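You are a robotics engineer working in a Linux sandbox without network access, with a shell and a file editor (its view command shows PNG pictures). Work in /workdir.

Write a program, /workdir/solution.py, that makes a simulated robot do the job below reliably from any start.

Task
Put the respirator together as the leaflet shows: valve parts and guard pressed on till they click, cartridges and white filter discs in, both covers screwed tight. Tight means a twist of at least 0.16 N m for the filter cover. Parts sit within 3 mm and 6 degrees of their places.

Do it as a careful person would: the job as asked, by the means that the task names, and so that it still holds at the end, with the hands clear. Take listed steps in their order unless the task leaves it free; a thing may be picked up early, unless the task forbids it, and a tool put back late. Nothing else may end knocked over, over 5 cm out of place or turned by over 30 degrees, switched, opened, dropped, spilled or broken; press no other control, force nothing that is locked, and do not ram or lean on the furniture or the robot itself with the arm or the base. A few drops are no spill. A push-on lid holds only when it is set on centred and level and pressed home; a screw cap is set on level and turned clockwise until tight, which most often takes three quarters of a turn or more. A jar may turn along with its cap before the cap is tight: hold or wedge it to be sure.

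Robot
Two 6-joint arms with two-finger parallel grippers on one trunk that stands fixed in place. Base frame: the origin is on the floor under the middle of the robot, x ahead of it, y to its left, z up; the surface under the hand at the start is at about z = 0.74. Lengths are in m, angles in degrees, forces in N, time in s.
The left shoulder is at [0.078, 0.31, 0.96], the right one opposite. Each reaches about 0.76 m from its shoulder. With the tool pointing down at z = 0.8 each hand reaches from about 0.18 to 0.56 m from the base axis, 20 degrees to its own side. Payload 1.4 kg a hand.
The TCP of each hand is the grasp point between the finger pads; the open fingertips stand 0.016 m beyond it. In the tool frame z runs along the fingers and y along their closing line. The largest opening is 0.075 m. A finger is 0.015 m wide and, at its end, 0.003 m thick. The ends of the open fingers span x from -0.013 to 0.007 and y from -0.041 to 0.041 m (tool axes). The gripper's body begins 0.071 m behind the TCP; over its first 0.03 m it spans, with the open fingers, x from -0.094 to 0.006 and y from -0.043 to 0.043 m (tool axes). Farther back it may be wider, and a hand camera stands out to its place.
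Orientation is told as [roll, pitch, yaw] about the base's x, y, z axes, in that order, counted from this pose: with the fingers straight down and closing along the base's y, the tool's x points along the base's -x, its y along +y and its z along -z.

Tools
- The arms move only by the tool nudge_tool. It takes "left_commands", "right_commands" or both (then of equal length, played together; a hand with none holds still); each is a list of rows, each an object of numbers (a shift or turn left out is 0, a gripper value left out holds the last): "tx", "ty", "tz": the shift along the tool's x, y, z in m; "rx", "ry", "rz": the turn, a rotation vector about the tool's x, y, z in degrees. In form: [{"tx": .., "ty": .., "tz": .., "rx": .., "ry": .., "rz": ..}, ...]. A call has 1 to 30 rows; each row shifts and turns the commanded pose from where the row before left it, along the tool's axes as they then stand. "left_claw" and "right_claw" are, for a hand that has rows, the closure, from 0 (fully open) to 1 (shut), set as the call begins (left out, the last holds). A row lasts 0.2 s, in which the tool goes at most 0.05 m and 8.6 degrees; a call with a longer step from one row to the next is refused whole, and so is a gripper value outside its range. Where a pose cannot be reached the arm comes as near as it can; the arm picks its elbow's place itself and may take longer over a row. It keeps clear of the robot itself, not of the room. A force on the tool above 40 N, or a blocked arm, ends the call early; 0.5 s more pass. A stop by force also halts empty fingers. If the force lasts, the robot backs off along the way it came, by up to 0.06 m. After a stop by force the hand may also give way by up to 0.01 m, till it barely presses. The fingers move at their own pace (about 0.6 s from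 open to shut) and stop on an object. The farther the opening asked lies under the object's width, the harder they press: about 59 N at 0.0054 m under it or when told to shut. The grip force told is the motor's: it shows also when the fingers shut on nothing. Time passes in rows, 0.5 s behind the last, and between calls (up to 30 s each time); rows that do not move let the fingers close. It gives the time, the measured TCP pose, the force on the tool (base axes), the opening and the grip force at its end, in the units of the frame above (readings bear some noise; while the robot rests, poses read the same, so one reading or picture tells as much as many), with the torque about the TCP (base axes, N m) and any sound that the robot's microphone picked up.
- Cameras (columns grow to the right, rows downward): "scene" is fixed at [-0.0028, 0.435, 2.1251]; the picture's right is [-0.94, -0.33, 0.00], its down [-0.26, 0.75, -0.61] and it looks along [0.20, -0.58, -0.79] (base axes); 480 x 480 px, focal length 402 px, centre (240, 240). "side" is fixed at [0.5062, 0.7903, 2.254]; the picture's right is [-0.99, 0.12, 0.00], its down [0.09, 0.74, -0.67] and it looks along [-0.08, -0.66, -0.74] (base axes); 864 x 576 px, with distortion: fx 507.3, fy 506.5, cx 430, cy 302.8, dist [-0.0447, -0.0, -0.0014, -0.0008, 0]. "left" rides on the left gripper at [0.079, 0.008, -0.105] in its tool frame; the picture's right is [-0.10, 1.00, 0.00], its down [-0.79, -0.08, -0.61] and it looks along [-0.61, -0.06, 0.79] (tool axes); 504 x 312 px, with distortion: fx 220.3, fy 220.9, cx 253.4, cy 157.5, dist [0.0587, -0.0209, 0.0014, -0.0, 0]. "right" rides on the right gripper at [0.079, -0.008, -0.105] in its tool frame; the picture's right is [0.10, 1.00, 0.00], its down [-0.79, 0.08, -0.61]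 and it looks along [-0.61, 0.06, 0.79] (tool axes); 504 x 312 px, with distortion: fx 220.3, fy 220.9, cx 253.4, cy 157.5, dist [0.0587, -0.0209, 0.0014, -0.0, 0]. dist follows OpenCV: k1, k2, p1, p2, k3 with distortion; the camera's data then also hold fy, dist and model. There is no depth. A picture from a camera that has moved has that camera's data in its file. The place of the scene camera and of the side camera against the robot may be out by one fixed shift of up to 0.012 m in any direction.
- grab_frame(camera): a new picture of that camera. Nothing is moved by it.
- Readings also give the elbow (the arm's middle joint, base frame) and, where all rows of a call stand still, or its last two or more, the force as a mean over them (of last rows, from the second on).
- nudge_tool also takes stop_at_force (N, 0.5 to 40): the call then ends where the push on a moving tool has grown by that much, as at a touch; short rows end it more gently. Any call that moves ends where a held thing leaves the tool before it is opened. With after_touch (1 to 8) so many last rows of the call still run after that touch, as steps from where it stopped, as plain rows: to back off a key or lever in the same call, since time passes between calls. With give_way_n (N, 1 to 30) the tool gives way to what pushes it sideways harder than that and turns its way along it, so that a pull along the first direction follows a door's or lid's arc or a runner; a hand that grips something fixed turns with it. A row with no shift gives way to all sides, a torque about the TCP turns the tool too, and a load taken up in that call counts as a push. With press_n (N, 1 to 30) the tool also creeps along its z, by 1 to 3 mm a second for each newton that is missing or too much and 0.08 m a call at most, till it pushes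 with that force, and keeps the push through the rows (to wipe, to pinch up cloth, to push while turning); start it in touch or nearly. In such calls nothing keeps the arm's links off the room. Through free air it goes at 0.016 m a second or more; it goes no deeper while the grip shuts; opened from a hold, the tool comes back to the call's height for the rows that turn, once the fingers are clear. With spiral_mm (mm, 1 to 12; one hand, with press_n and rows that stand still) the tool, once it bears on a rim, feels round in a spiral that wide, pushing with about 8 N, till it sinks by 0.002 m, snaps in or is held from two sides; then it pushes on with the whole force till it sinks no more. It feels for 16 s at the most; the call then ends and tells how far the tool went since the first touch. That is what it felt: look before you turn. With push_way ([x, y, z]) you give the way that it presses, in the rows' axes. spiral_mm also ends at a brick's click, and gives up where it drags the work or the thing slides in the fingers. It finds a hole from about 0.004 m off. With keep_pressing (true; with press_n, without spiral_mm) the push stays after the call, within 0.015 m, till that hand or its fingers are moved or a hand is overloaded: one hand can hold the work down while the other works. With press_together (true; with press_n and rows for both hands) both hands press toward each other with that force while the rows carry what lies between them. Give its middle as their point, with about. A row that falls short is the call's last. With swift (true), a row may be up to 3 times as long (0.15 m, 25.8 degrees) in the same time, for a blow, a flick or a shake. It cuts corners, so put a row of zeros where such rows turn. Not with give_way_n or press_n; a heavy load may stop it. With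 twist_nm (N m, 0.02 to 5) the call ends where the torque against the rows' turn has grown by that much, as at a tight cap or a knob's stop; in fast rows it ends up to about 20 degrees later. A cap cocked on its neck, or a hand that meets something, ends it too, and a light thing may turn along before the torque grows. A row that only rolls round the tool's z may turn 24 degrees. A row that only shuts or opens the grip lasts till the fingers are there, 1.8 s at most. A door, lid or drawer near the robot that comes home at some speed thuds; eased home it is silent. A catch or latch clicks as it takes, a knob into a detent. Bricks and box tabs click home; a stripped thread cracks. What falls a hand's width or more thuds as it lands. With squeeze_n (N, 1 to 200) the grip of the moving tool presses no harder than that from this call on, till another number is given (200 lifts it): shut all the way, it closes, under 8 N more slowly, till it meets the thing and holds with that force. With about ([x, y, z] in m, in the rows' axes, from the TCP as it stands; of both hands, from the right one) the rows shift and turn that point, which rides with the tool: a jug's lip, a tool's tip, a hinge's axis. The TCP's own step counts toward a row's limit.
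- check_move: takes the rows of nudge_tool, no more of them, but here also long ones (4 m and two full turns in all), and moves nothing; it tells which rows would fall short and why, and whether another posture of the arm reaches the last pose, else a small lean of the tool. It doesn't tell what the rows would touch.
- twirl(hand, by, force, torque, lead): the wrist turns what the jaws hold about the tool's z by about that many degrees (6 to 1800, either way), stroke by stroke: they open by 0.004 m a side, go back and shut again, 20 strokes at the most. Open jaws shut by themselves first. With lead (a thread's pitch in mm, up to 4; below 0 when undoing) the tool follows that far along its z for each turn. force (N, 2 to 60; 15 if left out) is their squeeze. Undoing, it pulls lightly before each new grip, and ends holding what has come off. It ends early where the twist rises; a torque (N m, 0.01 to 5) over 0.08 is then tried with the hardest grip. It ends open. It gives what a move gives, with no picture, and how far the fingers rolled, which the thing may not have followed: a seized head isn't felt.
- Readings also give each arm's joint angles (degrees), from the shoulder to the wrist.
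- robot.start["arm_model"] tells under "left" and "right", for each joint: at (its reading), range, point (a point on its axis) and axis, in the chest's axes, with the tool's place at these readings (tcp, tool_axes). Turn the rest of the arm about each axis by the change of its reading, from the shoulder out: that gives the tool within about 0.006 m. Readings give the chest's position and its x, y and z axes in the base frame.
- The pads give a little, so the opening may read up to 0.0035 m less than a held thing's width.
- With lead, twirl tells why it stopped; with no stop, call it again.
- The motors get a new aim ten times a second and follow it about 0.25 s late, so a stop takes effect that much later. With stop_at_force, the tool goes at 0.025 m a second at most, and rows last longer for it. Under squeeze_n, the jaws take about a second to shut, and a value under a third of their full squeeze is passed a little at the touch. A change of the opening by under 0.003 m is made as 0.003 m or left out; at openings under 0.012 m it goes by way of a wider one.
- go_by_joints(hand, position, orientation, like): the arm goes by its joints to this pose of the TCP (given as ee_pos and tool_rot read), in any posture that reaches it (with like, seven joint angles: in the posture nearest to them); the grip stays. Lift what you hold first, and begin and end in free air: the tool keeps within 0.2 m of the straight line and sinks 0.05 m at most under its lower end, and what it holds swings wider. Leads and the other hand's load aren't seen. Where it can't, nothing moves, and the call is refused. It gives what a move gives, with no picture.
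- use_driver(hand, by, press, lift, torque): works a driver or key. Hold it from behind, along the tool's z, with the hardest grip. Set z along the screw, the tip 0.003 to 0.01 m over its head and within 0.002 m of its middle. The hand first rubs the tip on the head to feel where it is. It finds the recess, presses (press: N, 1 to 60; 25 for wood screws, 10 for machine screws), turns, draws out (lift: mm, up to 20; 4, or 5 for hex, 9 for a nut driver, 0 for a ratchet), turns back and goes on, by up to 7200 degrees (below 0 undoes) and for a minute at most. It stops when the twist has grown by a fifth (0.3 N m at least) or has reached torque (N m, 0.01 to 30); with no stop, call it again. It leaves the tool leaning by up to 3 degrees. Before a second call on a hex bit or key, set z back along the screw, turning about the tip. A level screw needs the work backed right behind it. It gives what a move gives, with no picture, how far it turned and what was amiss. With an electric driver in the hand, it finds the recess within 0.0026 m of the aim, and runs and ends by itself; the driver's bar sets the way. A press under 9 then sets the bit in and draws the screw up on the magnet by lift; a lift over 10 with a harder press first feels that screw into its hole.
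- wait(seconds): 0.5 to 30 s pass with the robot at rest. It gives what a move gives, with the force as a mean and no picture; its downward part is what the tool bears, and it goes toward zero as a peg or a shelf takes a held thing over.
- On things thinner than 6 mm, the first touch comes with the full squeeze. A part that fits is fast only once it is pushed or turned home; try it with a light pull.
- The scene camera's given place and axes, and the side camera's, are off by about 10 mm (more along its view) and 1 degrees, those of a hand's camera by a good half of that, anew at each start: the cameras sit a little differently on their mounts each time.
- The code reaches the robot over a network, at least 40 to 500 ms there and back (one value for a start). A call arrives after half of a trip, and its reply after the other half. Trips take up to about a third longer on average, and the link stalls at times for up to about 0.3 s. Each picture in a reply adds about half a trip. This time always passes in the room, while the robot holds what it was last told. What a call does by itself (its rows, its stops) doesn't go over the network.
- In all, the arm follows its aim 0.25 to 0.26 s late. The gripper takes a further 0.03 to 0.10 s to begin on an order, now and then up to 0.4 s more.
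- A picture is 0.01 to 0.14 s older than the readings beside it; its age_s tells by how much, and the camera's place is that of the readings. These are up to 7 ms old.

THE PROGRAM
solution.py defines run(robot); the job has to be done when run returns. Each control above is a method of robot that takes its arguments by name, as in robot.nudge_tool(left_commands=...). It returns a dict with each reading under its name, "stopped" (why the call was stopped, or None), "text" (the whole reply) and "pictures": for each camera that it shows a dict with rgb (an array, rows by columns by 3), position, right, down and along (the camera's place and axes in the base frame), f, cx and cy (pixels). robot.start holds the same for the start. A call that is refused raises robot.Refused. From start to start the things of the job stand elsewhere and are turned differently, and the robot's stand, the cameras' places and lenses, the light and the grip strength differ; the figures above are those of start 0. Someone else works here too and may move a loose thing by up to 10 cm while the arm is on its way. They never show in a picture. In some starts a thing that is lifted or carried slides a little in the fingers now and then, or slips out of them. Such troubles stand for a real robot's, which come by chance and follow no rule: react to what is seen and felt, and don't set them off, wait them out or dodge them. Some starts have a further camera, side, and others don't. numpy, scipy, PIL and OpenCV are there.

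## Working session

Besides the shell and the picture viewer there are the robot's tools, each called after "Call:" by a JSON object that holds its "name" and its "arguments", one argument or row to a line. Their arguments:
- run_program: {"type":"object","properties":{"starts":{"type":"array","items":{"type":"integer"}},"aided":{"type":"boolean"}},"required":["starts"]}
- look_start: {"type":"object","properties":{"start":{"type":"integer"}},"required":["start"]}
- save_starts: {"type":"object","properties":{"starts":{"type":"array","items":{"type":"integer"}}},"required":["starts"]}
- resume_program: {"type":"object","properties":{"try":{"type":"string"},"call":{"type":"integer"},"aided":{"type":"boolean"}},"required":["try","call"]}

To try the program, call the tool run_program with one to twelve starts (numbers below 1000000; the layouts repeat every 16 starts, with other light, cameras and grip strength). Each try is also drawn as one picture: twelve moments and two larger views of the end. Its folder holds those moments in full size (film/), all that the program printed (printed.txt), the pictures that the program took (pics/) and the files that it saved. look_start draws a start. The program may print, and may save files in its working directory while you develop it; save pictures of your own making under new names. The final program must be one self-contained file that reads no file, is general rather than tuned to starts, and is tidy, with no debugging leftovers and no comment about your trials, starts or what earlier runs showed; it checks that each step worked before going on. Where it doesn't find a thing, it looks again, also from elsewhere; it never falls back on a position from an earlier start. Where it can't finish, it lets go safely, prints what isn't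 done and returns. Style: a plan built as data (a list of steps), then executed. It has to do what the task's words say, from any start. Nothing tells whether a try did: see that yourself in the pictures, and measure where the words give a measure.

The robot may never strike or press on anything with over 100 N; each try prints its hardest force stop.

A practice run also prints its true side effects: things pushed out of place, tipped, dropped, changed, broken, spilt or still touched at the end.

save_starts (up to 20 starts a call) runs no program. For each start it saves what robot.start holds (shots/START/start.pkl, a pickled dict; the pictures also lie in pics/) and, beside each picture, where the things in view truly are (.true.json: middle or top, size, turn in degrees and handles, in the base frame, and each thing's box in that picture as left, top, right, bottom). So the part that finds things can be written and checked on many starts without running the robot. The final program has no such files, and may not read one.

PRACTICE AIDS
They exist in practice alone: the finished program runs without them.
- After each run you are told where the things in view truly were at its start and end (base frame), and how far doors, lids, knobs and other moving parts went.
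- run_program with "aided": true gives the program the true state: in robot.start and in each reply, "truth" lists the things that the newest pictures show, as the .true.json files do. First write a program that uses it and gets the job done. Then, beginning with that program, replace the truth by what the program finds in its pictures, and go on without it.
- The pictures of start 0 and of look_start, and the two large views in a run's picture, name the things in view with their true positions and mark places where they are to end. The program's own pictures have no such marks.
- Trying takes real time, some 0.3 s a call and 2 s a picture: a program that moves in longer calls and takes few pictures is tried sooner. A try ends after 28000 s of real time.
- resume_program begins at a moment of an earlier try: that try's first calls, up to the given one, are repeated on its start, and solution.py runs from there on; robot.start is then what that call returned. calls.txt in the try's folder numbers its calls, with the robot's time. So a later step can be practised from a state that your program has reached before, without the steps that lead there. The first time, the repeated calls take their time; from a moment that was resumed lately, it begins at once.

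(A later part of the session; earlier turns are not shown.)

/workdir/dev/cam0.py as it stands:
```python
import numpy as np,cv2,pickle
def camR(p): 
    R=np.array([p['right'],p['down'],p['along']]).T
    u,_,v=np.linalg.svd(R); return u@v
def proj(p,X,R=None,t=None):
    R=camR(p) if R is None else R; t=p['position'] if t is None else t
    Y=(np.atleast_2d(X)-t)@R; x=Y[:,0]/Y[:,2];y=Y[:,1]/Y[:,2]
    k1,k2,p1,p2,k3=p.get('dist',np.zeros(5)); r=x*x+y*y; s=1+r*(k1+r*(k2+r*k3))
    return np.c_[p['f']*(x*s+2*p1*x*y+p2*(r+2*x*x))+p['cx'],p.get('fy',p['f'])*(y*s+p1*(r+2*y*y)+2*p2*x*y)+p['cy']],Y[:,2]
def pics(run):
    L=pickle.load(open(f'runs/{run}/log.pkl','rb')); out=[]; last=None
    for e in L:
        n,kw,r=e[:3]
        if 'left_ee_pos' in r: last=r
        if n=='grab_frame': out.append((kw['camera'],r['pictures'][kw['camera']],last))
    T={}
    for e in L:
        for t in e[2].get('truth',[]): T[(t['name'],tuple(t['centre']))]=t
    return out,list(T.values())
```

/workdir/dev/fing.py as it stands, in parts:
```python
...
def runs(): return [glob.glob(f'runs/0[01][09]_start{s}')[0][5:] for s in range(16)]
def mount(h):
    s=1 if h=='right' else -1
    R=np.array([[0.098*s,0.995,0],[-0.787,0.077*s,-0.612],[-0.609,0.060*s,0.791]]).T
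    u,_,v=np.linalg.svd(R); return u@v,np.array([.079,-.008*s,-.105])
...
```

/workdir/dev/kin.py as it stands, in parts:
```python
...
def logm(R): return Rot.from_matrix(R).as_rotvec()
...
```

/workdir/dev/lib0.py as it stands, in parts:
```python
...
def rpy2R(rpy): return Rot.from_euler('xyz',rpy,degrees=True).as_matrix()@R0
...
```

```bash
cd /workdir && cat > dev/t.py <<'EOF'
import sys; sys.path.insert(0,'dev')
from fing import *
for s in (3,15):
  P,T=pics(runs()[s])
  for h,p,r in P:
    if h=='right':
        R=rpy2R(r[h+'_tool_rot']); print(R.T@(p['position']-r[h+'_ee_pos'])*1000, np.degrees(logm(R.T@camR(p)@mount(h)[0].T)), p['age_s'], r[h+'_ee_pos']*1000, p['position']*1000)
EOF
python3 dev/t.py
```

```text
[  80.06   -6.62 -105.24] [ 0.11 -0.12  0.02] 0.043 [0.2424, -0.3104, 0.9404, 0.2424, -0.3104, 0.9404, 0.2424, -0.3104, 0.9404, 0.2424, -0.3104, 0.9404, 0.2424, -0.3104, 0.9404, 0.2424, -0.3104, 0.9404, 0.2424, -0.3104, 0.9404, 0.2424, -0.3104, 0.9404, 0.2424, -0.3104, 0.9404, 0.2424, -0.3104, 0.9404, 0.2424, -0.3104, 0.9404, 0.2424, -0.3104, 0.9404, 0.2424, -0.3104, 0.9404, 0.2424, -0.3104, 0.9404, 0.2424, -0.3104, 0.9404, 0.2424, -0.3104, 0.9404, 0.2424, -0.3104, 0.9404, 0.2424, -0.3104, 0.9404, 0.2424, -0.3104, 0.9404, 0.2424, -0.3104, 0.9404, 0.2424, -0.3104, 0.9404, 0.2424, -0.3104, 0.9404, 0.2424, -0.3104, 0.9404, 0.2424, -0.3104, 0.9404, 0.2424, -0.3104, 0.9404, 0.2424, -0.3104, 0.9404, 0.2424, -0.3104, 0.9404, 0.2424, -0.3104, 0.9404, 0.2424, -0.3104, 0.9404, 0.2424, -0.3104, 0.9404, 0.2424, -0.3104, 0.9404, 0.2424, -0.3104, 0.9404, 0.2424, -0.3104, 0.9404, 0.2424, -0.3104, 0.9404, 0.2424, -0.3104, 0.9404, 0.2424, -0.3104, 0.9404, 0.2424, -0.3104, 0.9404, 0.2424, -0.3104, 0.9404, 0.2424, -0.3104, 0.9404, 0.2424, -0.3104, 0.9404, 0.2424, -0.3104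, 0.9404, 0.2424, -0.3104, 0.9404, 0.2424, -0.3104, 0.9404, 0.2424, -0.3104, 0.9404, 0.2424, -0.3104, 0.9404, 0.2424, -0.3104, 0.9404, 0.2424, -0.3104, 0.9404, 0.2424, -0.3104, 0.9404, 0.2424, -0.3104, 0.9404, 0.2424, -0.3104, 0.9404, 0.2424, -0.3104, 0.9404, 0.2424, -0.3104, 0.9404, 0.2424, -0.3104, 0.9404, 0.2424, -0.3104, 0.9404, 0.2424, -0.3104, 0.9404, 0.2424, -0.3104, 0.9404, 0.2424, -0.3104, 0.9404, 0.2424, -0.3104, 0.9404, 0.2424, -0.3104, 0.9404, 0.2424, -0.3104, 0.9404, 0.2424, -0.3104, 0.9404, 0.2424, -0.3104, 0.9404, 0.2424, -0.3104, 0.9404, 0.2424, -0.3104, 0.9404, 0.2424, -0.3104, 0.9404, 0.2424, -0.3104, 0.9404, 0.2424, -0.3104, 0.9404, 0.2424, -0.3104, 0.9404, 0.2424, -0.3104, 0.9404, 0.2424, -0.3104, 0.9404, 0.2424, -0.3104, 0.9404, 0.2424, -0.3104, 0.9404, 0.2424, -0.3104, 0.9404, 0.2424, -0.3104, 0.9404, 0.2424, -0.3104, 0.9404, 0.2424, -0.3104, 0.9404, 0.2424, -0.3104, 0.9404, 0.2424, -0.3104, 0.9404, 0.2424, -0.3104, 0.9404, 0.2424, -0.3104, 0.9404, 0.2424, -0.3104, 0.9404, 0.2424, -0.3104, 0.9404, 0.2424, -0.3104, 0.9404, 0.2424, -0.3104, 0.9404, 0.2424, -0.3104, 0.9404, 0.2424, -0.3104, 0.9404, 0.2424, -0.3104, 0.9404, 0.2424, -0.3104, 0.9404, 0.2424, -0.3104, 0.9404, 0.2424, -0.3104, 0.9404, 0.2424, -0.3104, 0.9404, 0.2424, -0.3104, 0.9404, 0.2424, -0.3104, 0.9404, 0.2424, -0.3104, 0.9404, 0.2424, -0.3104, 0.9404, 0.2424, -0.3104, 0.9404, 0.2424, -0.3104, 0.9404, 0.2424, -0.3104, 0.9404, 0.2424, -0.3104, 0.9404, 0.2424, -0.3104, 0.9404, 0.2424, -0.3104, 0.9404, 0.2424, -0.3104, 0.9404, 0.2424, -0.3104, 0.9404, 0.2424, -0.3104, 0.9404, 0.2424, -0.3104, 0.9404, 0.2424, -0.3104, 0.9404, 0.2424, -0.3104, 0.9404, 0.2424, -0.3104, 0.9404, 0.2424, -0.3104, 0.9404, 0.2424, -0.3104, 0.9404, 0.2424, -0.3104, 0.9404, 0.2424, -0.3104, 0.9404, 0.2424, -0.3104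, 0.9404, 0.2424, -0.3104, 0.9404, 0.2424, -0.3104, 0.9404, 0.2424, -0.3104, 0.9404, 0.2424, -0.3104, 0.9404, 0.2424, -0.3104, 0.9404, 0.2424, -0.3104, 0.9404, 0.2424, -0.3104, 0.9404, 0.2424, -0.3104, 0.9404, 0.2424, -0.3104, 0.9404, 0.2424, -0.3104, 0.9404, 0.2424, -0.3104, 0.9404, 0.2424, -0.3104, 0.9404, 0.2424, -0.3104, 0.9404, 0.2424, -0.3104, 0.9404, 0.2424, -0.3104, 0.9404, 0.2424, -0.3104, 0.9404, 0.2424, -0.3104, 0.9404, 0.2424, -0.3104, 0.9404, 0.2424, -0.3104, 0.9404, 0.2424, -0.3104, 0.9404, 0.2424, -0.3104, 0.9404, 0.2424, -0.3104, 0.9404, 0.2424, -0.3104, 0.9404, 0.2424, -0.3104, 0.9404, 0.2424, -0.3104, 0.9404, 0.2424, -0.3104, 0.9404, 0.2424, -0.3104, 0.9404, 0.2424, -0.3104, 0.9404, 0.2424, -0.3104, 0.9404, 0.2424, -0.3104, 0.9404, 0.2424, -0.3104, 0.9404, 0.2424, -0.3104, 0.9404, 0.2424, -0.3104, 0.9404, 0.2424, -0.3104, 0.9404, 0.2424, -0.3104, 0.9404, 0.2424, -0.3104, 0.9404, 0.2424, -0.3104, 0.9404, 0.2424, -0.3104, 0.9404, 0.2424, -0.3104, 0.9404, 0.2424, -0.3104, 0.9404, 0.2424, -0.3104, 0.9404, 0.2424, -0.3104, 0.9404, 0.2424, -0.3104, 0.9404, 0.2424, -0.3104, 0.9404, 0.2424, -0.3104, 0.9404, 0.2424, -0.3104, 0.9404, 0.2424, -0.3104, 0.9404, 0.2424, -0.3104, 0.9404, 0.2424, -0.3104, 0.9404, 0.2424, -0.3104, 0.9404, 0.2424, -0.3104, 0.9404, 0.2424, -0.3104, 0.9404, 0.2424, -0.3104, 0.9404, 0.2424, -0.3104, 0.9404, 0.2424, -0.3104, 0.9404, 0.2424, -0.3104, 0.9404, 0.2424, -0.3104, 0.9404, 0.2424, -0.3104, 0.9404, 0.2424, -0.3104, 0.9404, 0.2424, -0.3104, 0.9404, 0.2424, -0.3104, 0.9404, 0.2424, -0.3104, 0.9404, 0.2424, -0.3104, 0.9404, 0.2424, -0.3104, 0.9404, 0.2424, -0.3104, 0.9404, 0.2424, -0.3104, 0.9404, 0.2424, -0.3104, 0.9404, 0.2424, -0.3104, 0.9404, 0.2424, -0.3104, 0.9404, 0.2424, -0.3104, 0.9404, 0.2424, -0.3104, 0.9404, 0.2424, -0.3104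, 0.9404, 0.2424, -0.3104, 0.9404, 0.2424, -0.3104, 0.9404, 0.2424, -0.3104, 0.9404, 0.2424, -0.3104, 0.9404, 0.2424, -0.3104, 0.9404, 0.2424, -0.3104, 0.9404, 0.2424, -0.3104, 0.9404, 0.2424, -0.3104, 0.9404, 0.2424, -0.3104, 0.9404, 0.2424, -0.3104, 0.9404, 0.2424, -0.3104, 0.9404, 0.2424, -0.3104, 0.9404, 0.2424, -0.3104, 0.9404, 0.2424, -0.3104, 0.9404, 0.2424, -0.3104, 0.9404, 0.2424, -0.3104, 0.9404, 0.2424, -0.3104, 0.9404, 0.2424, -0.3104, 0.9404, 0.2424, -0.3104, 0.9404, 0.2424, -0.3104, 0.9404, 0.2424, -0.3104, 0.9404, 0.2424, -0.3104, 0.9404, 0.2424, -0.3104, 0.9404, 0.2424, -0.3104, 0.9404, 0.2424, -0.3104, 0.9404, 0.2424, -0.3104, 0.9404, 0.2424, -0.3104, 0.9404, 0.2424, -0.3104, 0.9404, 0.2424, -0.3104, 0.9404, 0.2424, -0.3104, 0.9404, 0.2424, -0.3104, 0.9404, 0.2424, -0.3104, 0.9404, 0.2424, -0.3104, 0.9404, 0.2424, -0.3104, 0.9404, 0.2424, -0.3104, 0.9404, 0.2424, -0.3104, 0.9404, 0.2424, -0.3104, 0.9404, 0.2424, -0.3104, 0.9404, 0.2424, -0.3104, 0.9404, 0.2424, -0.3104, 0.9404, 0.2424, -0.3104, 0.9404, 0.2424, -0.3104, 0.9404, 0.2424, -0.3104, 0.9404, 0.2424, -0.3104, 0.9404, 0.2424, -0.3104, 0.9404, 0.2424, -0.3104, 0.9404, 0.2424, -0.3104, 0.9404, 0.2424, -0.3104, 0.9404, 0.2424, -0.3104, 0.9404, 0.2424, -0.3104, 0.9404, 0.2424, -0.3104, 0.9404, 0.2424, -0.3104, 0.9404, 0.2424, -0.3104, 0.9404, 0.2424, -0.3104, 0.9404, 0.2424, -0.3104, 0.9404, 0.2424, -0.3104, 0.9404, 0.2424, -0.3104, 0.9404, 0.2424, -0.3104, 0.9404, 0.2424, -0.3104, 0.9404, 0.2424, -0.3104, 0.9404, 0.2424, -0.3104, 0.9404, 0.2424, -0.3104, 0.9404, 0.2424, -0.3104, 0.9404, 0.2424, -0.3104, 0.9404, 0.2424, -0.3104, 0.9404, 0.2424, -0.3104, 0.9404, 0.2424, -0.3104, 0.9404, 0.2424, -0.3104, 0.9404, 0.2424, -0.3104, 0.9404, 0.2424, -0.3104, 0.9404, 0.2424, -0.3104, 0.9404, 0.2424, -0.3104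, 0.9404, 0.2424, -0.3104, 0.9404, 0.2424, -0.3104, 0.9404, 0.2424, -0.3104, 0.9404, 0.2424, -0.3104, 0.9404, 0.2424, -0.3104, 0.9404, 0.2424, -0.3104, 0.9404, 0.2424, -0.3104, 0.9404, 0.2424, -0.3104, 0.9404, 0.2424, -0.3104, 0.9404, 0.2424, -0.3104, 0.9404, 0.2424, -0.3104, 0.9404, 0.2424, -0.3104, 0.9404, 0.2424, -0.3104, 0.9404, 0.2424, -0.3104, 0.9404, 0.2424, -0.3104, 0.9404, 0.2424, -0.3104, 0.9404, 0.2424, -0.3104, 0.9404, 0.2424, -0.3104, 0.9404, 0.2424, -0.3104, 0.9404, 0.2424, -0.3104, 0.9404, 0.2424, -0.3104, 0.9404, 0.2424, -0.3104, 0.9404, 0.2424, -0.3104, 0.9404, 0.2424, -0.3104, 0.9404, 0.2424, -0.3104, 0.9404, 0.2424, -0.3104, 0.9404, 0.2424, -0.3104, 0.9404, 0.2424, -0.3104, 0.9404, 0.2424, -0.3104, 0.9404, 0.2424, -0.3104, 0.9404, 0.2424, -0.3104, 0.9404, 0.2424, -0.3104, 0.9404, 0.2424, -0.3104, 0.9404, 0.2424, -0.3104, 0.9404, 0.2424, -0.3104, 0.9404, 0.2424, -0.3104, 0.9404, 0.2424, -0.3104, 0.9404, 0.2424, -0.3104, 0.9404, 0.2424, -0.3104, 0.9404, 0.2424, -0.3104, 0.9404, 0.2424, -0.3104, 0.9404, 0.2424, -0.3104, 0.9404, 0.2424, -0.3104, 0.9404, 0.2424, -0.3104, 0.9404, 0.2424, -0.3104, 0.9404, 0.2424, -0.3104, 0.9404, 0.2424, -0.3104, 0.9404, 0.2424, -0.3104, 0.9404, 0.2424, -0.3104, 0.9404, 0.2424, -0.3104, 0.9404, 0.2424, -0.3104, 0.9404, 0.2424, -0.3104, 0.9404, 0.2424, -0.3104, 0.9404, 0.2424, -0.3104, 0.9404, 0.2424, -0.3104, 0.9404, 0.2424, -0.3104, 0.9404, 0.2424, -0.3104, 0.9404, 0.2424, -0.3104, 0.9404, 0.2424, -0.3104, 0.9404, 0.2424, -0.3104, 0.9404, 0.2424, -0.3104, 0.9404, 0.2424, -0.3104, 0.9404, 0.2424, -0.3104, 0.9404, 0.2424, -0.3104, 0.9404, 0.2424, -0.3104, 0.9404, 0.2424, -0.3104, 0.9404, 0.2424, -0.3104, 0.9404, 0.2424, -0.3104, 0.9404, 0.2424, -0.3104, 0.9404, 0.2424, -0.3104, 0.9404, 0.2424, -0.3104, 0.9404, 0.2424, -0.3104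, 0.9404, 0.2424, -0.3104, 0.9404, 0.2424, -0.3104, 0.9404, 0.2424, -0.3104, 0.9404, 0.2424, -0.3104, 0.9404, 0.2424, -0.3104, 0.9404, 0.2424, -0.3104, 0.9404, 0.2424, -0.3104, 0.9404, 0.2424, -0.3104, 0.9404, 0.2424, -0.3104, 0.9404, 0.2424, -0.3104, 0.9404, 0.2424, -0.3104, 0.9404, 0.2424, -0.3104, 0.9404, 0.2424, -0.3104, 0.9404, 0.2424, -0.3104, 0.9404, 0.2424, -0.3104, 0.9404, 0.2424, -0.3104, 0.9404, 0.2424, -0.3104, 0.9404, 0.2424, -0.3104, 0.9404, 0.2424, -0.3104, 0.9404, 0.2424, -0.3104, 0.9404, 0.2424, -0.3104, 0.9404, 0.2424, -0.3104, 0.9404, 0.2424, -0.3104, 0.9404, 0.2424, -0.3104, 0.9404, 0.2424, -0.3104, 0.9404, 0.2424, -0.3104, 0.9404, 0.2424, -0.3104, 0.9404, 0.2424, -0.3104, 0.9404, 0.2424, -0.3104, 0.9404, 0.2424, -0.3104, 0.9404, 0.2424, -0.3104, 0.9404, 0.2424, -0.3104, 0.9404, 0.2424, -0.3104, 0.9404, 0.2424, -0.3104, 0.9404, 0.2424, -0.3104, 0.9404, 0.2424, -0.3104, 0.9404, 0.2424, -0.3104, 0.9404, 0.2424, -0.3104, 0.9404, 0.2424, -0.3104, 0.9404, 0.2424, -0.3104, 0.9404, 0.2424, -0.3104, 0.9404, 0.2424, -0.3104, 0.9404, 0.2424, -0.3104, 0.9404, 0.2424, -0.3104, 0.9404, 0.2424, -0.3104, 0.9404, 0.2424, -0.3104, 0.9404, 0.2424, -0.3104, 0.9404, 0.2424, -0.3104, 0.9404, 0.2424, -0.3104, 0.9404, 0.2424, -0.3104, 0.9404, 0.2424, -0.3104, 0.9404, 0.2424, -0.3104, 0.9404, 0.2424, -0.3104, 0.9404, 0.2424, -0.3104, 0.9404, 0.2424, -0.3104, 0.9404, 0.2424, -0.3104, 0.9404, 0.2424, -0.3104, 0.9404, 0.2424, -0.3104, 0.9404, 0.2424, -0.3104, 0.9404, 0.2424, -0.3104, 0.9404, 0.2424, -0.3104, 0.9404, 0.2424, -0.3104, 0.9404, 0.2424, -0.3104, 0.9404, 0.2424, -0.3104, 0.9404, 0.2424, -0.3104, 0.9404, 0.2424, -0.3104, 0.9404, 0.2424, -0.3104, 0.9404, 0.2424, -0.3104, 0.9404, 0.2424, -0.3104, 0.9404, 0.2424, -0.3104, 0.9404, 0.2424, -0.3104, 0.9404, 0.2424, -0.3104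, 0.9404, 0.2424, -0.3104, 0.9404, 0.2424, -0.3104, 0.9404, 0.2424, -0.3104, 0.9404, 0.2424, -0.3104, 0.9404, 0.2424, -0.3104, 0.9404, 0.2424, -0.3104, 0.9404, 0.2424, -0.3104, 0.9404, 0.2424, -0.3104, 0.9404, 0.2424, -0.3104, 0.9404, 0.2424, -0.3104, 0.9404, 0.2424, -0.3104, 0.9404, 0.2424, -0.3104, 0.9404, 0.2424, -0.3104, 0.9404, 0.2424, -0.3104, 0.9404, 0.2424, -0.3104, 0.9404, 0.2424, -0.3104, 0.9404, 0.2424, -0.3104, 0.9404, 0.2424, -0.3104, 0.9404, 0.2424, -0.3104, 0.9404, 0.2424, -0.3104, 0.9404, 0.2424, -0.3104, 0.9404, 0.2424, -0.3104, 0.9404, 0.2424, -0.3104, 0.9404, 0.2424, -0.3104, 0.9404, 0.2424, -0.3104, 0.9404, 0.2424, -0.3104, 0.9404, 0.2424, -0.3104, 0.9404, 0.2424, -0.3104, 0.9404, 0.2424, -0.3104, 0.9404, 0.2424, -0.3104, 0.9404, 0.2424, -0.3104, 0.9404, 0.2424, -0.3104, 0.9404, 0.2424, -0.3104, 0.9404, 0.2424, -0.3104, 0.9404, 0.2424, -0.3104, 0.9404, 0.2424, -0.3104, 0.9404, 0.2424, -0.3104, 0.9404, 0.2424, -0.3104, 0.9404, 0.2424, -0.3104, 0.9404, 0.2424, -0.3104, 0.9404, 0.2424, -0.3104, 0.9404, 0.2424, -0.3104, 0.9404, 0.2424, -0.3104, 0.9404, 0.2424, -0.3104, 0.9404, 0.2424, -0.3104, 0.9404, 0.2424, -0.3104, 0.9404, 0.2424, -0.3104, 0.9404, 0.2424, -0.3104, 0.9404, 0.2424, -0.3104, 0.9404, 0.2424, -0.3104, 0.9404, 0.2424, -0.3104, 0.9404, 0.2424, -0.3104, 0.9404, 0.2424, -0.3104, 0.9404, 0.2424, -0.3104, 0.9404, 0.2424, -0.3104, 0.9404, 0.2424, -0.3104, 0.9404, 0.2424, -0.3104, 0.9404, 0.2424, -0.3104, 0.9404, 0.2424, -0.3104, 0.9404, 0.2424, -0.3104, 0.9404, 0.2424, -0.3104, 0.9404, 0.2424, -0.3104, 0.9404, 0.2424, -0.3104, 0.9404, 0.2424, -0.3104, 0.9404, 0.2424, -0.3104, 0.9404, 0.2424, -0.3104, 0.9404, 0.2424, -0.3104, 0.9404, 0.2424, -0.3104, 0.9404, 0.2424, -0.3104, 0.9404, 0.2424, -0.3104, 0.9404, 0.2424, -0.3104, 0.9404, 0.2424, -0.3104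, 0.9404, 0.2424, -0.3104, 0.9404, 0.2424, -0.3104, 0.9404, 0.2424, -0.3104, 0.9404, 0.2424, -0.3104, 0.9404, 0.2424, -0.3104, 0.9404, 0.2424, -0.3104, 0.9404, 0.2424, -0.3104, 0.9404, 0.2424, -0.3104, 0.9404, 0.2424, -0.3104, 0.9404, 0.2424, -0.3104, 0.9404, 0.2424, -0.3104, 0.9404, 0.2424, -0.3104, 0.9404, 0.2424, -0.3104, 0.9404, 0.2424, -0.3104, 0.9404, 0.2424, -0.3104, 0.9404, 0.2424, -0.3104, 0.9404, 0.2424, -0.3104, 0.9404, 0.2424, -0.3104, 0.9404, 0.2424, -0.3104, 0.9404, 0.2424, -0.3104, 0.9404, 0.2424, -0.3104, 0.9404, 0.2424, -0.3104, 0.9404, 0.2424, -0.3104, 0.9404, 0.2424, -0.3104, 0.9404, 0.2424, -0.3104, 0.9404, 0.2424, -0.3104, 0.9404, 0.2424, -0.3104, 0.9404, 0.2424, -0.3104, 0.9404, 0.2424, -0.3104, 0.9404, 0.2424, -0.3104, 0.9404, 0.2424, -0.3104, 0.9404, 0.2424, -0.3104, 0.9404, 0.2424, -0.3104, 0.9404, 0.2424, -0.3104, 0.9404, 0.2424, -0.3104, 0.9404, 0.2424, -0.3104, 0.9404, 0.2424, -0.3104, 0.9404, 0.2424, -0.3104, 0.9404, 0.2424, -0.3104, 0.9404, 0.2424, -0.3104, 0.9404, 0.2424, -0.3104, 0.9404, 0.2424, -0.3104, 0.9404, 0.2424, -0.3104, 0.9404, 0.2424, -0.3104, 0.9404, 0.2424, -0.3104, 0.9404, 0.2424, -0.3104, 0.9404, 0.2424, -0.3104, 0.9404, 0.2424, -0.3104, 0.9404, 0.2424, -0.3104, 0.9404, 0.2424, -0.3104, 0.9404, 0.2424, -0.3104, 0.9404, 0.2424, -0.3104, 0.9404, 0.2424, -0.3104, 0.9404, 0.2424, -0.3104, 0.9404, 0.2424, -0.3104, 0.9404, 0.2424, -0.3104, 0.9404, 0.2424, -0.3104, 0.9404, 0.2424, -0.3104, 0.9404, 0.2424, -0.3104, 0.9404, 0.2424, -0.3104, 0.9404, 0.2424, -0.3104, 0.9404, 0.2424, -0.3104, 0.9404, 0.2424, -0.3104, 0.9404, 0.2424, -0.3104, 0.9404, 0.2424, -0.3104, 0.9404, 0.2424, -0.3104, 0.9404, 0.2424, -0.3104, 0.9404, 0.2424, -0.3104, 0.9404, 0.2424, -0.3104, 0.9404, 0.2424, -0.3104, 0.9404, 0.2424, -0.3104, 0.9404, 0.2424, -0.3104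, 0.9404, 0.2424, -0.3104, 0.9404, 0.2424, -0.3104, 0.9404, 0.2424, -0.3104, 0.9404, 0.2424, -0.3104, 0.9404, 0.2424, -0.3104, 0.9404, 0.2424, -0.3104, 0.9404, 0.2424, -0.3104, 0.9404, 0.2424, -0.3104, 0.9404, 0.2424, -0.3104, 0.9404, 0.2424, -0.3104, 0.9404, 0.2424, -0.3104, 0.9404, 0.2424, -0.3104, 0.9404, 0.2424, -0.3104, 0.9404, 0.2424, -0.3104, 0.9404, 0.2424, -0.3104, 0.9404, 0.2424, -0.3104, 0.9404, 0.2424, -0.3104, 0.9404, 0.2424, -0.3104, 0.9404, 0.2424, -0.3104, 0.9404, 0.2424, -0.3104, 0.9404, 0.2424, -0.3104, 0.9404, 0.2424, -0.3104, 0.9404, 0.2424, -0.3104, 0.9404, 0.2424, -0.3104, 0.9404, 0.2424, -0.3104, 0.9404, 0.2424, -0.3104, 0.9404, 0.2424, -0.3104, 0.9404, 0.2424, -0.3104, 0.9404, 0.2424, -0.3104, 0.9404, 0.2424, -0.3104, 0.9404, 0.2424, -0.3104, 0.9404, 0.2424, -0.3104, 0.9404, 0.2424, -0.3104, 0.9404, 0.2424, -0.3104, 0.9404, 0.2424, -0.3104, 0.9404, 0.2424, -0.3104, 0.9404, 0.2424, -0.3104, 0.9404, 0.2424, -0.3104, 0.9404, 0.2424, -0.3104, 0.9404, 0.2424, -0.3104, 0.9404, 0.2424, -0.3104, 0.9404, 0.2424, -0.3104, 0.9404, 0.2424, -0.3104, 0.9404, 0.2424, -0.3104, 0.9404, 0.2424, -0.3104, 0.9404, 0.2424, -0.3104, 0.9404, 0.2424, -0.3104, 0.9404, 0.2424, -0.3104, 0.9404, 0.2424, -0.3104, 0.9404, 0.2424, -0.3104, 0.9404, 0.2424, -0.3104, 0.9404, 0.2424, -0.3104, 0.9404, 0.2424, -0.3104, 0.9404, 0.2424, -0.3104, 0.9404, 0.2424, -0.3104, 0.9404, 0.2424, -0.3104, 0.9404, 0.2424, -0.3104, 0.9404, 0.2424, -0.3104, 0.9404, 0.2424, -0.3104, 0.9404, 0.2424, -0.3104, 0.9404, 0.2424, -0.3104, 0.9404, 0.2424, -0.3104, 0.9404, 0.2424, -0.3104, 0.9404, 0.2424, -0.3104, 0.9404, 0.2424, -0.3104, 0.9404, 0.2424, -0.3104, 0.9404, 0.2424, -0.3104, 0.9404, 0.2424, -0.3104, 0.9404, 0.2424, -0.3104, 0.9404, 0.2424, -0.3104, 0.9404, 0.2424, -0.3104, 0.9404, 0.2424, -0.3104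, 0.9404, 0.2424, -0.3104, 0.9404, 0.2424, -0.3104, 0.9404, 0.2424, -0.3104, 0.9404, 0.2424, -0.3104, 0.9404, 0.2424, -0.3104, 0.9404, 0.2424, -0.3104, 0.9404, 0.2424, -0.3104, 0.9404, 0.2424, -0.3104, 0.9404, 0.2424, -0.3104, 0.9404, 0.2424, -0.3104, 0.9404, 0.2424, -0.3104, 0.9404, 0.2424, -0.3104, 0.9404, 0.2424, -0.3104, 0.9404, 0.2424, -0.3104, 0.9404, 0.2424, -0.3104, 0.9404, 0.2424, -0.3104, 0.9404, 0.2424, -0.3104, 0.9404, 0.2424, -0.3104, 0.9404, 0.2424, -0.3104, 0.9404, 0.2424, -0.3104, 0.9404, 0.2424, -0.3104, 0.9404, 0.2424, -0.3104, 0.9404, 0.2424, -0.3104, 0.9404, 0.2424, -0.3104, 0.9404, 0.2424, -0.3104, 0.9404, 0.2424, -0.3104, 0.9404, 0.2424, -0.3104, 0.9404, 0.2424, -0.3104, 0.9404, 0.2424, -0.3104, 0.9404, 0.2424, -0.3104, 0.9404, 0.2424, -0.3104, 0.9404, 0.2424, -0.3104, 0.9404, 0.2424, -0.3104, 0.9404, 0.2424, -0.3104, 0.9404, 0.2424, -0.3104, 0.9404, 0.2424, -0.3104, 0.9404, 0.2424, -0.3104, 0.9404, 0.2424, -0.3104, 0.9404, 0.2424, -0.3104, 0.9404, 0.2424, -0.3104, 0.9404, 0.2424, -0.3104, 0.9404, 0.2424, -0.3104, 0.9404, 0.2424, -0.3104, 0.9404, 0.2424, -0.3104, 0.9404, 0.2424, -0.3104, 0.9404, 0.2424, -0.3104, 0.9404, 0.2424, -0.3104, 0.9404, 0.2424, -0.3104, 0.9404, 0.2424, -0.3104, 0.9404, 0.2424, -0.3104, 0.9404, 0.2424, -0.3104, 0.9404, 0.2424, -0.3104, 0.9404, 0.2424, -0.3104, 0.9404, 0.2424, -0.3104, 0.9404, 0.2424, -0.3104, 0.9404, 0.2424, -0.3104, 0.9404, 0.2424, -0.3104, 0.9404, 0.2424, -0.3104, 0.9404, 0.2424, -0.3104, 0.9404, 0.2424, -0.3104, 0.9404, 0.2424, -0.3104, 0.9404, 0.2424, -0.3104, 0.9404, 0.2424, -0.3104, 0.9404, 0.2424, -0.3104, 0.9404, 0.2424, -0.3104, 0.9404, 0.2424, -0.3104, 0.9404, 0.2424, -0.3104, 0.9404, 0.2424, -0.3104, 0.9404, 0.2424, -0.3104, 0.9404, 0.2424, -0.3104, 0.9404, 0.2424, -0.3104, 0.9404, 0.2424, -0.3104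, 0.9404, 0.2424, -0.3104, 0.9404, 0.2424, -0.3104, 0.9404, 0.2424, -0.3104, 0.9404, 0.2424, -0.3104, 0.9404, 0.2424, -0.3104, 0.9404, 0.2424, -0.3104, 0.9404, 0.2424, -0.3104, 0.9404, 0.2424, -0.3104, 0.9404, 0.2424, -0.3104, 0.9404, 0.2424, -0.3104, 0.9404, 0.2424, -0.3104, 0.9404, 0.2424, -0.3104, 0.9404, 0.2424, -0.3104, 0.9404, 0.2424, -0.3104, 0.9404, 0.2424, -0.3104, 0.9404, 0.2424, -0.3104, 0.9404, 0.2424, -0.3104, 0.9404, 0.2424, -0.3104, 0.9404, 0.2424, -0.3104, 0.9404, 0.2424, -0.3104, 0.9404, 0.2424, -0.3104, 0.9404, 0.2424, -0.3104, 0.9404, 0.2424, -0.3104, 0.9404, 0.2424, -0.3104, 0.9404, 0.2424, -0.3104, 0.9404, 0.2424, -0.3104, 0.9404, 0.2424, -0.3104, 0.9404, 0.2424, -0.3104, 0.9404, 0.2424, -0.3104, 0.9404, 0.2424, -0.3104, 0.9404, 0.2424, -0.3104, 0.9404, 0.2424, -0.3104, 0.9404, 0.2424, -0.3104, 0.9404, 0.2424, -0.3104, 0.9404, 0.2424, -0.3104, 0.9404, 0.2424, -0.3104, 0.9404, 0.2424, -0.3104, 0.9404, 0.2424, -0.3104, 0.9404, 0.2424, -0.3104, 0.9404, 0.2424, -0.3104, 0.9404, 0.2424, -0.3104, 0.9404, 0.2424, -0.3104, 0.9404, 0.2424, -0.3104, 0.9404, 0.2424, -0.3104, 0.9404, 0.2424, -0.3104, 0.9404, 0.2424, -0.3104, 0.9404, 0.2424, -0.3104, 0.9404, 0.2424, -0.3104, 0.9404, 0.2424, -0.3104, 0.9404, 0.2424, -0.3104, 0.9404, 0.2424, -0.3104, 0.9404, 0.2424, -0.3104, 0.9404, 0.2424, -0.3104, 0.9404, 0.2424, -0.3104, 0.9404, 0.2424, -0.3104, 0.9404, 0.2424, -0.3104, 0.9404, 0.2424, -0.3104, 0.9404, 0.2424, -0.3104, 0.9404, 0.2424, -0.3104, 0.9404, 0.2424, -0.3104, 0.9404, 0.2424, -0.3104, 0.9404, 0.2424, -0.3104, 0.9404, 0.2424, -0.3104, 0.9404, 0.2424, -0.3104, 0.9404, 0.2424, -0.3104, 0.9404, 0.2424, -0.3104, 0.9404, 0.2424, -0.3104, 0.9404, 0.2424, -0.3104, 0.9404, 0.2424, -0.3104, 0.9404, 0.2424, -0.3104, 0.9404, 0.2424, -0.3104, 0.9404, 0.2424, -0.3104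, 0.9404, 0.2424, -0.3104, 0.9404, 0.2424, -0.3104, 0.9404, 0.2424, -0.3104, 0.9404, 0.2424, -0.3104, 0.9404, 0.2424, -0.3104, 0.9404, 0.2424, -0.3104, 0.9404, 0.2424, -0.3104, 0.9404, 0.2424, -0.3104, 0.9404, 0.2424, -0.3104, 0.9404, 0.2424, -0.3104, 0.9404, 0.2424, -0.3104, 0.9404, 0.2424, -0.3104, 0.9404, 0.2424, -0.3104, 0.9404, 0.2424, -0.3104, 0.9404, 0.2424, -0.3104, 0.9404, 0.2424, -0.3104, 0.9404, 0.2424, -0.3104, 0.9404, 0.2424, -0.3104, 0.9404, 0.2424, -0.3104, 0.9404, 0.2424, -0.3104, 0.9404, 0.2424, -0.3104, 0.9404, 0.2424, -0.3104, 0.9404, 0.2424, -0.3104, 0.9404, 0.2424, -0.3104, 0.9404, 0.2424, -0.3104, 0.9404, 0.2424, -0.3104, 0.9404, 0.2424, -0.3104, 0.9404, 0.2424, -0.3104, 0.9404, 0.2424, -0.3104, 0.9404, 0.2424, -0.3104, 0.9404, 0.2424, -0.3104, 0.9404, 0.2424, -0.3104, 0.9404, 0.2424, -0.3104, 0.9404, 0.2424, -0.3104, 0.9404, 0.2424, -0.3104, 0.9404, 0.2424, -0.3104, 0.9404, 0.2424, -0.3104, 0.9404, 0.2424, -0.3104, 0.9404, 0.2424, -0.3104, 0.9404, 0.2424, -0.3104, 0.9404, 0.2424, -0.3104, 0.9404, 0.2424, -0.3104, 0.9404, 0.2424, -0.3104, 0.9404, 0.2424, -0.3104, 0.9404, 0.2424, -0.3104, 0.9404, 0.2424, -0.3104, 0.9404, 0.2424, -0.3104, 0.9404, 0.2424, -0.3104, 0.9404, 0.2424, -0.3104, 0.9404, 0.2424, -0.3104, 0.9404, 0.2424, -0.3104, 0.9404, 0.2424, -0.3104, 0.9404, 0.2424, -0.3104, 0.9404, 0.2424, -0.3104, 0.9404, 0.2424, -0.3104, 0.9404, 0.2424, -0.3104, 0.9404, 0.2424, -0.3104, 0.9404, 0.2424, -0.3104, 0.9404, 0.2424, -0.3104, 0.9404, 0.2424, -0.3104, 0.9404, 0.2424, -0.3104, 0.9404, 0.2424, -0.3104, 0.9404, 0.2424, -0.3104, 0.9404, 0.2424, -0.3104, 0.9404, 0.2424, -0.3104, 0.9404, 0.2424, -0.3104, 0.9404, 0.2424, -0.3104, 0.9404, 0.2424, -0.3104, 0.9404, 0.2424, -0.3104, 0.9404, 0.2424, -0.3104, 0.9404, 0.2424, -0.3104, 0.9404, 0.2424, -0.3104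, 0.9404, 0.2424, -0.3104, 0.9404, 0.2424, -0.3104, 0.9404, 0.2424, -0.3104, 0.9404, 0.2424, -0.3104, 0.9404, 0.2424, -0.3104, 0.9404, 0.2424, -0.3104, 0.9404, 0.2424, -0.3104, 0.9404, 0.2424, -0.3104, 0.9404, 0.2424, -0.3104, 0.9404, 0.2424, -0.3104, 0.9404, 0.2424, -0.3104, 0.9404, 0.2424, -0.3104, 0.9404, 0.2424, -0.3104, 0.9404, 0.2424, -0.3104, 0.9404, 0.2424, -0.3104, 0.9404, 0.2424, -0.3104, 0.9404, 0.2424, -0.3104, 0.9404, 0.2424, -0.3104, 0.9404, 0.2424, -0.3104, 0.9404, 0.2424, -0.3104, 0.9404, 0.2424, -0.3104, 0.9404, 0.2424, -0.3104, 0.9404, 0.2424, -0.3104, 0.9404, 0.2424, -0.3104, 0.9404, 0.2424, -0.3104, 0.9404, 0.2424, -0.3104, 0.9404, 0.2424, -0.3104, 0.9404, 0.2424, -0.3104, 0.9404, 0.2424, -0.3104, 0.9404, 0.2424, -0.3104, 0.9404, 0.2424, -0.3104, 0.9404, 0.2424, -0.3104, 0.9404, 0.2424, -0.3104, 0.9404, 0.2424, -0.3104, 0.9404, 0.2424, -0.3104, 0.9404, 0.2424, -0.3104, 0.9404, 0.2424, -0.3104, 0.9404, 0.2424, -0.3104, 0.9404, 0.2424, -0.3104, 0.9404, 0.2424, -0.3104, 0.9404, 0.2424, -0.3104, 0.9404, 0.2424, -0.3104, 0.9404, 0.2424, -0.3104, 0.9404, 0.2424, -0.3104, 0.9404, 0.2424, -0.3104, 0.9404, 0.2424, -0.3104, 0.9404, 0.2424, -0.3104, 0.9404, 0.2424, -0.3104, 0.9404, 0.2424, -0.3104, 0.9404, 0.2424, -0.3104, 0.9404, 0.2424, -0.3104, 0.9404, 0.2424, -0.3104, 0.9404, 0.2424, -0.3104, 0.9404, 0.2424, -0.3104, 0.9404, 0.2424, -0.3104, 0.9404, 0.2424, -0.3104, 0.9404, 0.2424, -0.3104, 0.9404, 0.2424, -0.3104, 0.9404, 0.2424, -0.3104, 0.9404, 0.2424, -0.3104, 0.9404, 0.2424, -0.3104, 0.9404, 0.2424, -0.3104, 0.9404, 0.2424, -0.3104, 0.9404, 0.2424, -0.3104, 0.9404, 0.2424, -0.3104, 0.9404, 0.2424, -0.3104, 0.9404, 0.2424, -0.3104, 0.9404, 0.2424, -0.3104, 0.9404, 0.2424, -0.3104, 0.9404, 0.2424, -0.3104, 0.9404, 0.2424, -0.3104, 0.9404, 0.2424, -0.3104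, 0.9404, 0.2424, -0.3104, 0.9404, 0.2424, -0.3104, 0.9404, 0.2424, -0.3104, 0.9404, 0.2424, -0.3104, 0.9404, 0.2424, -0.3104, 0.9404, 0.2424, -0.3104, 0.9404, 0.2424, -0.3104, 0.9404, 0.2424, -0.3104, 0.9404, 0.2424, -0.3104, 0.9404, 0.2424, -0.3104, 0.9404, 0.2424, -0.3104, 0.9404, 0.2424, -0.3104, 0.9404, 0.2424, -0.3104, 0.9404, 0.2424, -0.3104, 0.9404, 0.2424, -0.3104, 0.9404, 0.2424, -0.3104, 0.9404, 0.2424, -0.3104, 0.9404, 0.2424, -0.3104, 0.9404, 0.2424, -0.3104, 0.9404, 0.2424, -0.3104, 0.9404, 0.2424, -0.3104, 0.9404, 0.2424, -0.3104, 0.9404, 0.2424, -0.3104, 0.9404, 0.2424, -0.3104, 0.9404, 0.2424, -0.3104, 0.9404, 0.2424, -0.3104, 0.9404, 0.2424, -0.3104, 0.9404, 0.2424, -0.3104, 0.9404, 0.2424, -0.3104, 0.9404, 0.2424, -0.3104, 0.9404, 0.2424, -0.3104, 0.9404, 0.2424, -0.3104, 0.9404, 0.2424, -0.3104, 0.9404, 0.2424, -0.3104, 0.9404, 0.2424, -0.3104, 0.9404, 0.2424, -0.3104, 0.9404, 0.2424, -0.3104, 0.9404, 0.2424, -0.3104, 0.9404, 0.2424, -0.3104, 0.9404, 0.2424, -0.3104, 0.9404, 0.2424, -0.3104, 0.9404, 0.2424, -0.3104, 0.9404, 0.2424, -0.3104, 0.9404, 0.2424, -0.3104, 0.9404, 0.2424, -0.3104, 0.9404, 0.2424, -0.3104, 0.9404, 0.2424, -0.3104, 0.9404, 0.2424, -0.3104, 0.9404, 0.2424, -0.3104, 0.9404, 0.2424, -0.3104, 0.9404, 0.2424, -0.3104, 0.9404, 0.2424, -0.3104, 0.9404, 0.2424, -0.3104, 0.9404, 0.2424, -0.3104, 0.9404, 0.2424, -0.3104, 0.9404, 0.2424, -0.3104, 0.9404, 0.2424, -0.3104, 0.9404, 0.2424, -0.3104, 0.9404, 0.2424, -0.3104, 0.9404, 0.2424, -0.3104, 0.9404, 0.2424, -0.3104, 0.9404, 0.2424, -0.3104, 0.9404, 0.2424, -0.3104, 0.9404, 0.2424, -0.3104, 0.9404, 0.2424, -0.3104, 0.9404, 0.2424, -0.3104, 0.9404, 0.2424, -0.3104, 0.9404, 0.2424, -0.3104, 0.9404, 0.2424, -0.3104, 0.9404, 0.2424, -0.3104, 0.9404, 0.2424, -0.3104, 0.9404, 0.2424, -0.3104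, 0.9404, 0.2424, -0.3104, 0.9404, 0.2424, -0.3104, 0.9404, 0.2424, -0.3104, 0.9404, 0.2424, -0.3104, 0.9404, 0.2424, -0.3104, 0.9404, 0.2424, -0.3104, 0.9404, 0.2424, -0.3104, 0.9404, 0.2424, -0.3104, 0.9404, 0.2424, -0.3104, 0.9404, 0.2424, -0.3104, 0.9404, 0.2424, -0.3104, 0.9404, 0.2424, -0.3104, 0.9404, 0.2424, -0.3104, 0.9404, 0.2424, -0.3104, 0.9404, 0.2424, -0.3104, 0.9404, 0.2424, -0.3104, 0.9404, 0.2424, -0.3104, 0.9404, 0.2424, -0.3104, 0.9404, 0.2424, -0.3104, 0.9404, 0.2424, -0.3104, 0.9404, 0.2424, -0.3104, 0.9404, 0.2424, -0.3104, 0.9404, 0.2424, -0.3104, 0.9404] [ 163.1 -317.3 1046.2]
< truncated lines 2-30 >
... 0.3297, -0.2005, 0.8909, 0.3297, -0.2005, 0.8909, 0.3297, -0.2005, 0.8909, 0.3297, -0.2005, 0.8909, 0.3297, -0.2005, 0.8909, 0.3297, -0.2005, 0.8909, 0.3297, -0.2005, 0.8909, 0.3297, -0.2005, 0.8909, 0.3297, -0.2005, 0.8909, 0.3297, -0.2005, 0.8909, 0.3297, -0.2005, 0.8909, 0.3297, -0.2005, 0.8909, 0.3297, -0.2005, 0.8909, 0.3297, -0.2005, 0.8909, 0.3297, -0.2005, 0.8909, 0.3297, -0.2005, 0.8909, 0.3297, -0.2005, 0.8909, 0.3297, -0.2005, 0.8909, 0.3297, -0.2005, 0.8909, 0.3297, -0.2005, 0.8909, 0.3297, -0.2005, 0.8909, 0.3297, -0.2005, 0.8909, 0.3297, -0.2005, 0.8909, 0.3297, -0.2005, 0.8909, 0.3297, -0.2005, 0.8909, 0.3297, -0.2005, 0.8909, 0.3297, -0.2005, 0.8909, 0.3297, -0.2005, 0.8909, 0.3297, -0.2005, 0.8909, 0.3297, -0.2005, 0.8909, 0.3297, -0.2005, 0.8909, 0.3297, -0.2005, 0.8909, 0.3297, -0.2005, 0.8909, 0.3297, -0.2005, 0.8909, 0.3297, -0.2005, 0.8909, 0.3297, -0.2005, 0.8909, 0.3297, -0.2005, 0.8909, 0.3297, -0.2005, 0.8909, 0.3297, -0.2005, 0.8909, 0.3297, -0.2005, 0.8909, 0.3297, -0.2005, 0.8909, 0.3297, -0.2005, 0.8909, 0.3297, -0.2005, 0.8909, 0.3297, -0.2005, 0.8909, 0.3297, -0.2005, 0.8909, 0.3297, -0.2005, 0.8909, 0.3297, -0.2005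, 0.8909, 0.3297, -0.2005, 0.8909, 0.3297, -0.2005, 0.8909, 0.3297, -0.2005, 0.8909, 0.3297, -0.2005, 0.8909, 0.3297, -0.2005, 0.8909, 0.3297, -0.2005, 0.8909, 0.3297, -0.2005, 0.8909, 0.3297, -0.2005, 0.8909, 0.3297, -0.2005, 0.8909, 0.3297, -0.2005, 0.8909, 0.3297, -0.2005, 0.8909, 0.3297, -0.2005, 0.8909, 0.3297, -0.2005, 0.8909, 0.3297, -0.2005, 0.8909, 0.3297, -0.2005, 0.8909, 0.3297, -0.2005, 0.8909, 0.3297, -0.2005, 0.8909, 0.3297, -0.2005, 0.8909, 0.3297, -0.2005, 0.8909, 0.3297, -0.2005, 0.8909, 0.3297, -0.2005, 0.8909, 0.3297, -0.2005, 0.8909, 0.3297, -0.2005, 0.8909, 0.3297, -0.2005, 0.8909, 0.3297, -0.2005, 0.8909, 0.3297, -0.2005, 0.8909, 0.3297, -0.2005, 0.8909, 0.3297, -0.2005, 0.8909, 0.3297, -0.2005, 0.8909, 0.3297, -0.2005, 0.8909, 0.3297, -0.2005, 0.8909, 0.3297, -0.2005, 0.8909, 0.3297, -0.2005, 0.8909, 0.3297, -0.2005, 0.8909, 0.3297, -0.2005, 0.8909, 0.3297, -0.2005, 0.8909, 0.3297, -0.2005, 0.8909, 0.3297, -0.2005, 0.8909, 0.3297, -0.2005, 0.8909, 0.3297, -0.2005, 0.8909, 0.3297, -0.2005, 0.8909, 0.3297, -0.2005, 0.8909, 0.3297, -0.2005, 0.8909, 0.3297, -0.2005, 0.8909, 0.3297, -0.2005, 0.8909, 0.3297, -0.2005, 0.8909, 0.3297, -0.2005, 0.8909, 0.3297, -0.2005, 0.8909, 0.3297, -0.2005, 0.8909, 0.3297, -0.2005, 0.8909, 0.3297, -0.2005, 0.8909, 0.3297, -0.2005, 0.8909, 0.3297, -0.2005, 0.8909, 0.3297, -0.2005, 0.8909, 0.3297, -0.2005, 0.8909, 0.3297, -0.2005, 0.8909, 0.3297, -0.2005, 0.8909, 0.3297, -0.2005, 0.8909, 0.3297, -0.2005, 0.8909, 0.3297, -0.2005, 0.8909, 0.3297, -0.2005, 0.8909, 0.3297, -0.2005, 0.8909, 0.3297, -0.2005, 0.8909, 0.3297, -0.2005, 0.8909, 0.3297, -0.2005, 0.8909, 0.3297, -0.2005, 0.8909, 0.3297, -0.2005, 0.8909, 0.3297, -0.2005, 0.8909, 0.3297, -0.2005, 0.8909, 0.3297, -0.2005, 0.8909, 0.3297, -0.2005, 0.8909, 0.3297, -0.2005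, 0.8909, 0.3297, -0.2005, 0.8909, 0.3297, -0.2005, 0.8909, 0.3297, -0.2005, 0.8909, 0.3297, -0.2005, 0.8909, 0.3297, -0.2005, 0.8909, 0.3297, -0.2005, 0.8909, 0.3297, -0.2005, 0.8909, 0.3297, -0.2005, 0.8909, 0.3297, -0.2005, 0.8909, 0.3297, -0.2005, 0.8909, 0.3297, -0.2005, 0.8909, 0.3297, -0.2005, 0.8909, 0.3297, -0.2005, 0.8909, 0.3297, -0.2005, 0.8909, 0.3297, -0.2005, 0.8909, 0.3297, -0.2005, 0.8909, 0.3297, -0.2005, 0.8909, 0.3297, -0.2005, 0.8909, 0.3297, -0.2005, 0.8909, 0.3297, -0.2005, 0.8909, 0.3297, -0.2005, 0.8909, 0.3297, -0.2005, 0.8909, 0.3297, -0.2005, 0.8909, 0.3297, -0.2005, 0.8909, 0.3297, -0.2005, 0.8909, 0.3297, -0.2005, 0.8909, 0.3297, -0.2005, 0.8909, 0.3297, -0.2005, 0.8909, 0.3297, -0.2005, 0.8909, 0.3297, -0.2005, 0.8909, 0.3297, -0.2005, 0.8909, 0.3297, -0.2005, 0.8909, 0.3297, -0.2005, 0.8909, 0.3297, -0.2005, 0.8909, 0.3297, -0.2005, 0.8909, 0.3297, -0.2005, 0.8909, 0.3297, -0.2005, 0.8909, 0.3297, -0.2005, 0.8909, 0.3297, -0.2005, 0.8909, 0.3297, -0.2005, 0.8909, 0.3297, -0.2005, 0.8909, 0.3297, -0.2005, 0.8909, 0.3297, -0.2005, 0.8909, 0.3297, -0.2005, 0.8909, 0.3297, -0.2005, 0.8909, 0.3297, -0.2005, 0.8909, 0.3297, -0.2005, 0.8909, 0.3297, -0.2005, 0.8909, 0.3297, -0.2005, 0.8909, 0.3297, -0.2005, 0.8909, 0.3297, -0.2005, 0.8909, 0.3297, -0.2005, 0.8909, 0.3297, -0.2005, 0.8909, 0.3297, -0.2005, 0.8909, 0.3297, -0.2005, 0.8909, 0.3297, -0.2005, 0.8909, 0.3297, -0.2005, 0.8909, 0.3297, -0.2005, 0.8909, 0.3297, -0.2005, 0.8909, 0.3297, -0.2005, 0.8909, 0.3297, -0.2005, 0.8909, 0.3297, -0.2005, 0.8909, 0.3297, -0.2005, 0.8909, 0.3297, -0.2005, 0.8909, 0.3297, -0.2005, 0.8909, 0.3297, -0.2005, 0.8909, 0.3297, -0.2005, 0.8909, 0.3297, -0.2005, 0.8909, 0.3297, -0.2005, 0.8909, 0.3297, -0.2005, 0.8909, 0.3297, -0.2005, 0.8909, 0.3297, -0.2005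, 0.8909, 0.3297, -0.2005, 0.8909, 0.3297, -0.2005, 0.8909, 0.3297, -0.2005, 0.8909, 0.3297, -0.2005, 0.8909, 0.3297, -0.2005, 0.8909] [ 278.7 -206.8 1012.6]
```

```bash
cd /workdir && sed -i "s/r\[h+'_ee_pos'\]\*1000/np.array(r[h+'_ee_pos'])*1000/; s/(3,15)/(15,)/" dev/t.py && python3 dev/t.py | cut -c1-150 | head -16
```

```text
[  79.87   -6.12 -105.08] [ 0.03 -0.16  0.22] 0.021 [ 241.  -311.4  942.5] [ 161.7 -317.8 1048. ]
[  79.49   -6.86 -105.27] [-0.   -0.22  0.06] 0.017 [ 324.6 -308.5  939.9] [ 246.5 -295.2 1045.6]
[  79.16   -6.57 -105.18] [ 0.16 -0.07  0.01] 0.036 [ 384.1 -312.9  939.7] [ 293.5 -342.6 1030.7]
[  79.39   -6.76 -105.55] [ 0.1  -0.11  0.07] 0.024 [ 454.9 -310.2  930.2] [ 350.4 -299.2 1010.5]
[  78.68   -7.53 -105.43] [ 0.17 -0.24 -0.03] 0.027 [ 515.3 -310.5  930.6] [ 406.5 -335.8 1000.5]
[  78.41   -5.66 -105.14] [ 0.11 -0.26 -0.11] 0.029 [505.9 -93.2 930.2] [ 397.1 -139.8  987. ]
[  79.8    -6.75 -105.71] [ 0.23 -0.    0.13] 0.034 [454.  -89.3 927.4] [ 341.3 -106.7  995.1]
[  79.17   -6.36 -105.32] [ 0.19 -0.06 -0.02] 0.03 [383.5 -91.3 935.6] [ 302.9 -143.4 1026.1]
[  79.67   -6.85 -105.06] [ 0.16 -0.09  0.07] 0.046 [325.3 -89.4 937.7] [ 245.3  -96.3 1042.5]
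[  79.06   -6.51 -105.56] [-0.   -0.25  0.08] 0.039 [232.  -90.2 939. ] [ 157.8 -115.3 1045.3]
[  79.66   -6.94 -105.25] [ 0.06 -0.12  0.12] 0.024 [ 329.2 -200.8  891.4] [ 278.  -207.1 1013.1]
[  79.65   -6.94 -105.16] [ 0.08 -0.09  0.11] 0.033 [ 329.5 -200.6  890.9] [ 278.5 -206.9 1012.6]
[  79.65   -6.94 -105.16] [ 0.08 -0.1   0.11] 0.039 [ 329.5 -200.5  890.9] [ 278.5 -206.8 1012.6]
[  79.65   -6.94 -105.16] [ 0.07 -0.1   0.11] 0.031 [ 329.6 -200.5  890.9] [ 278.6 -206.8 1012.6]
[  79.65   -6.94 -105.16] [ 0.07 -0.11  0.11] 0.016 [ 329.7 -200.5  890.9] [ 278.7 -206.8 1012.6]
```

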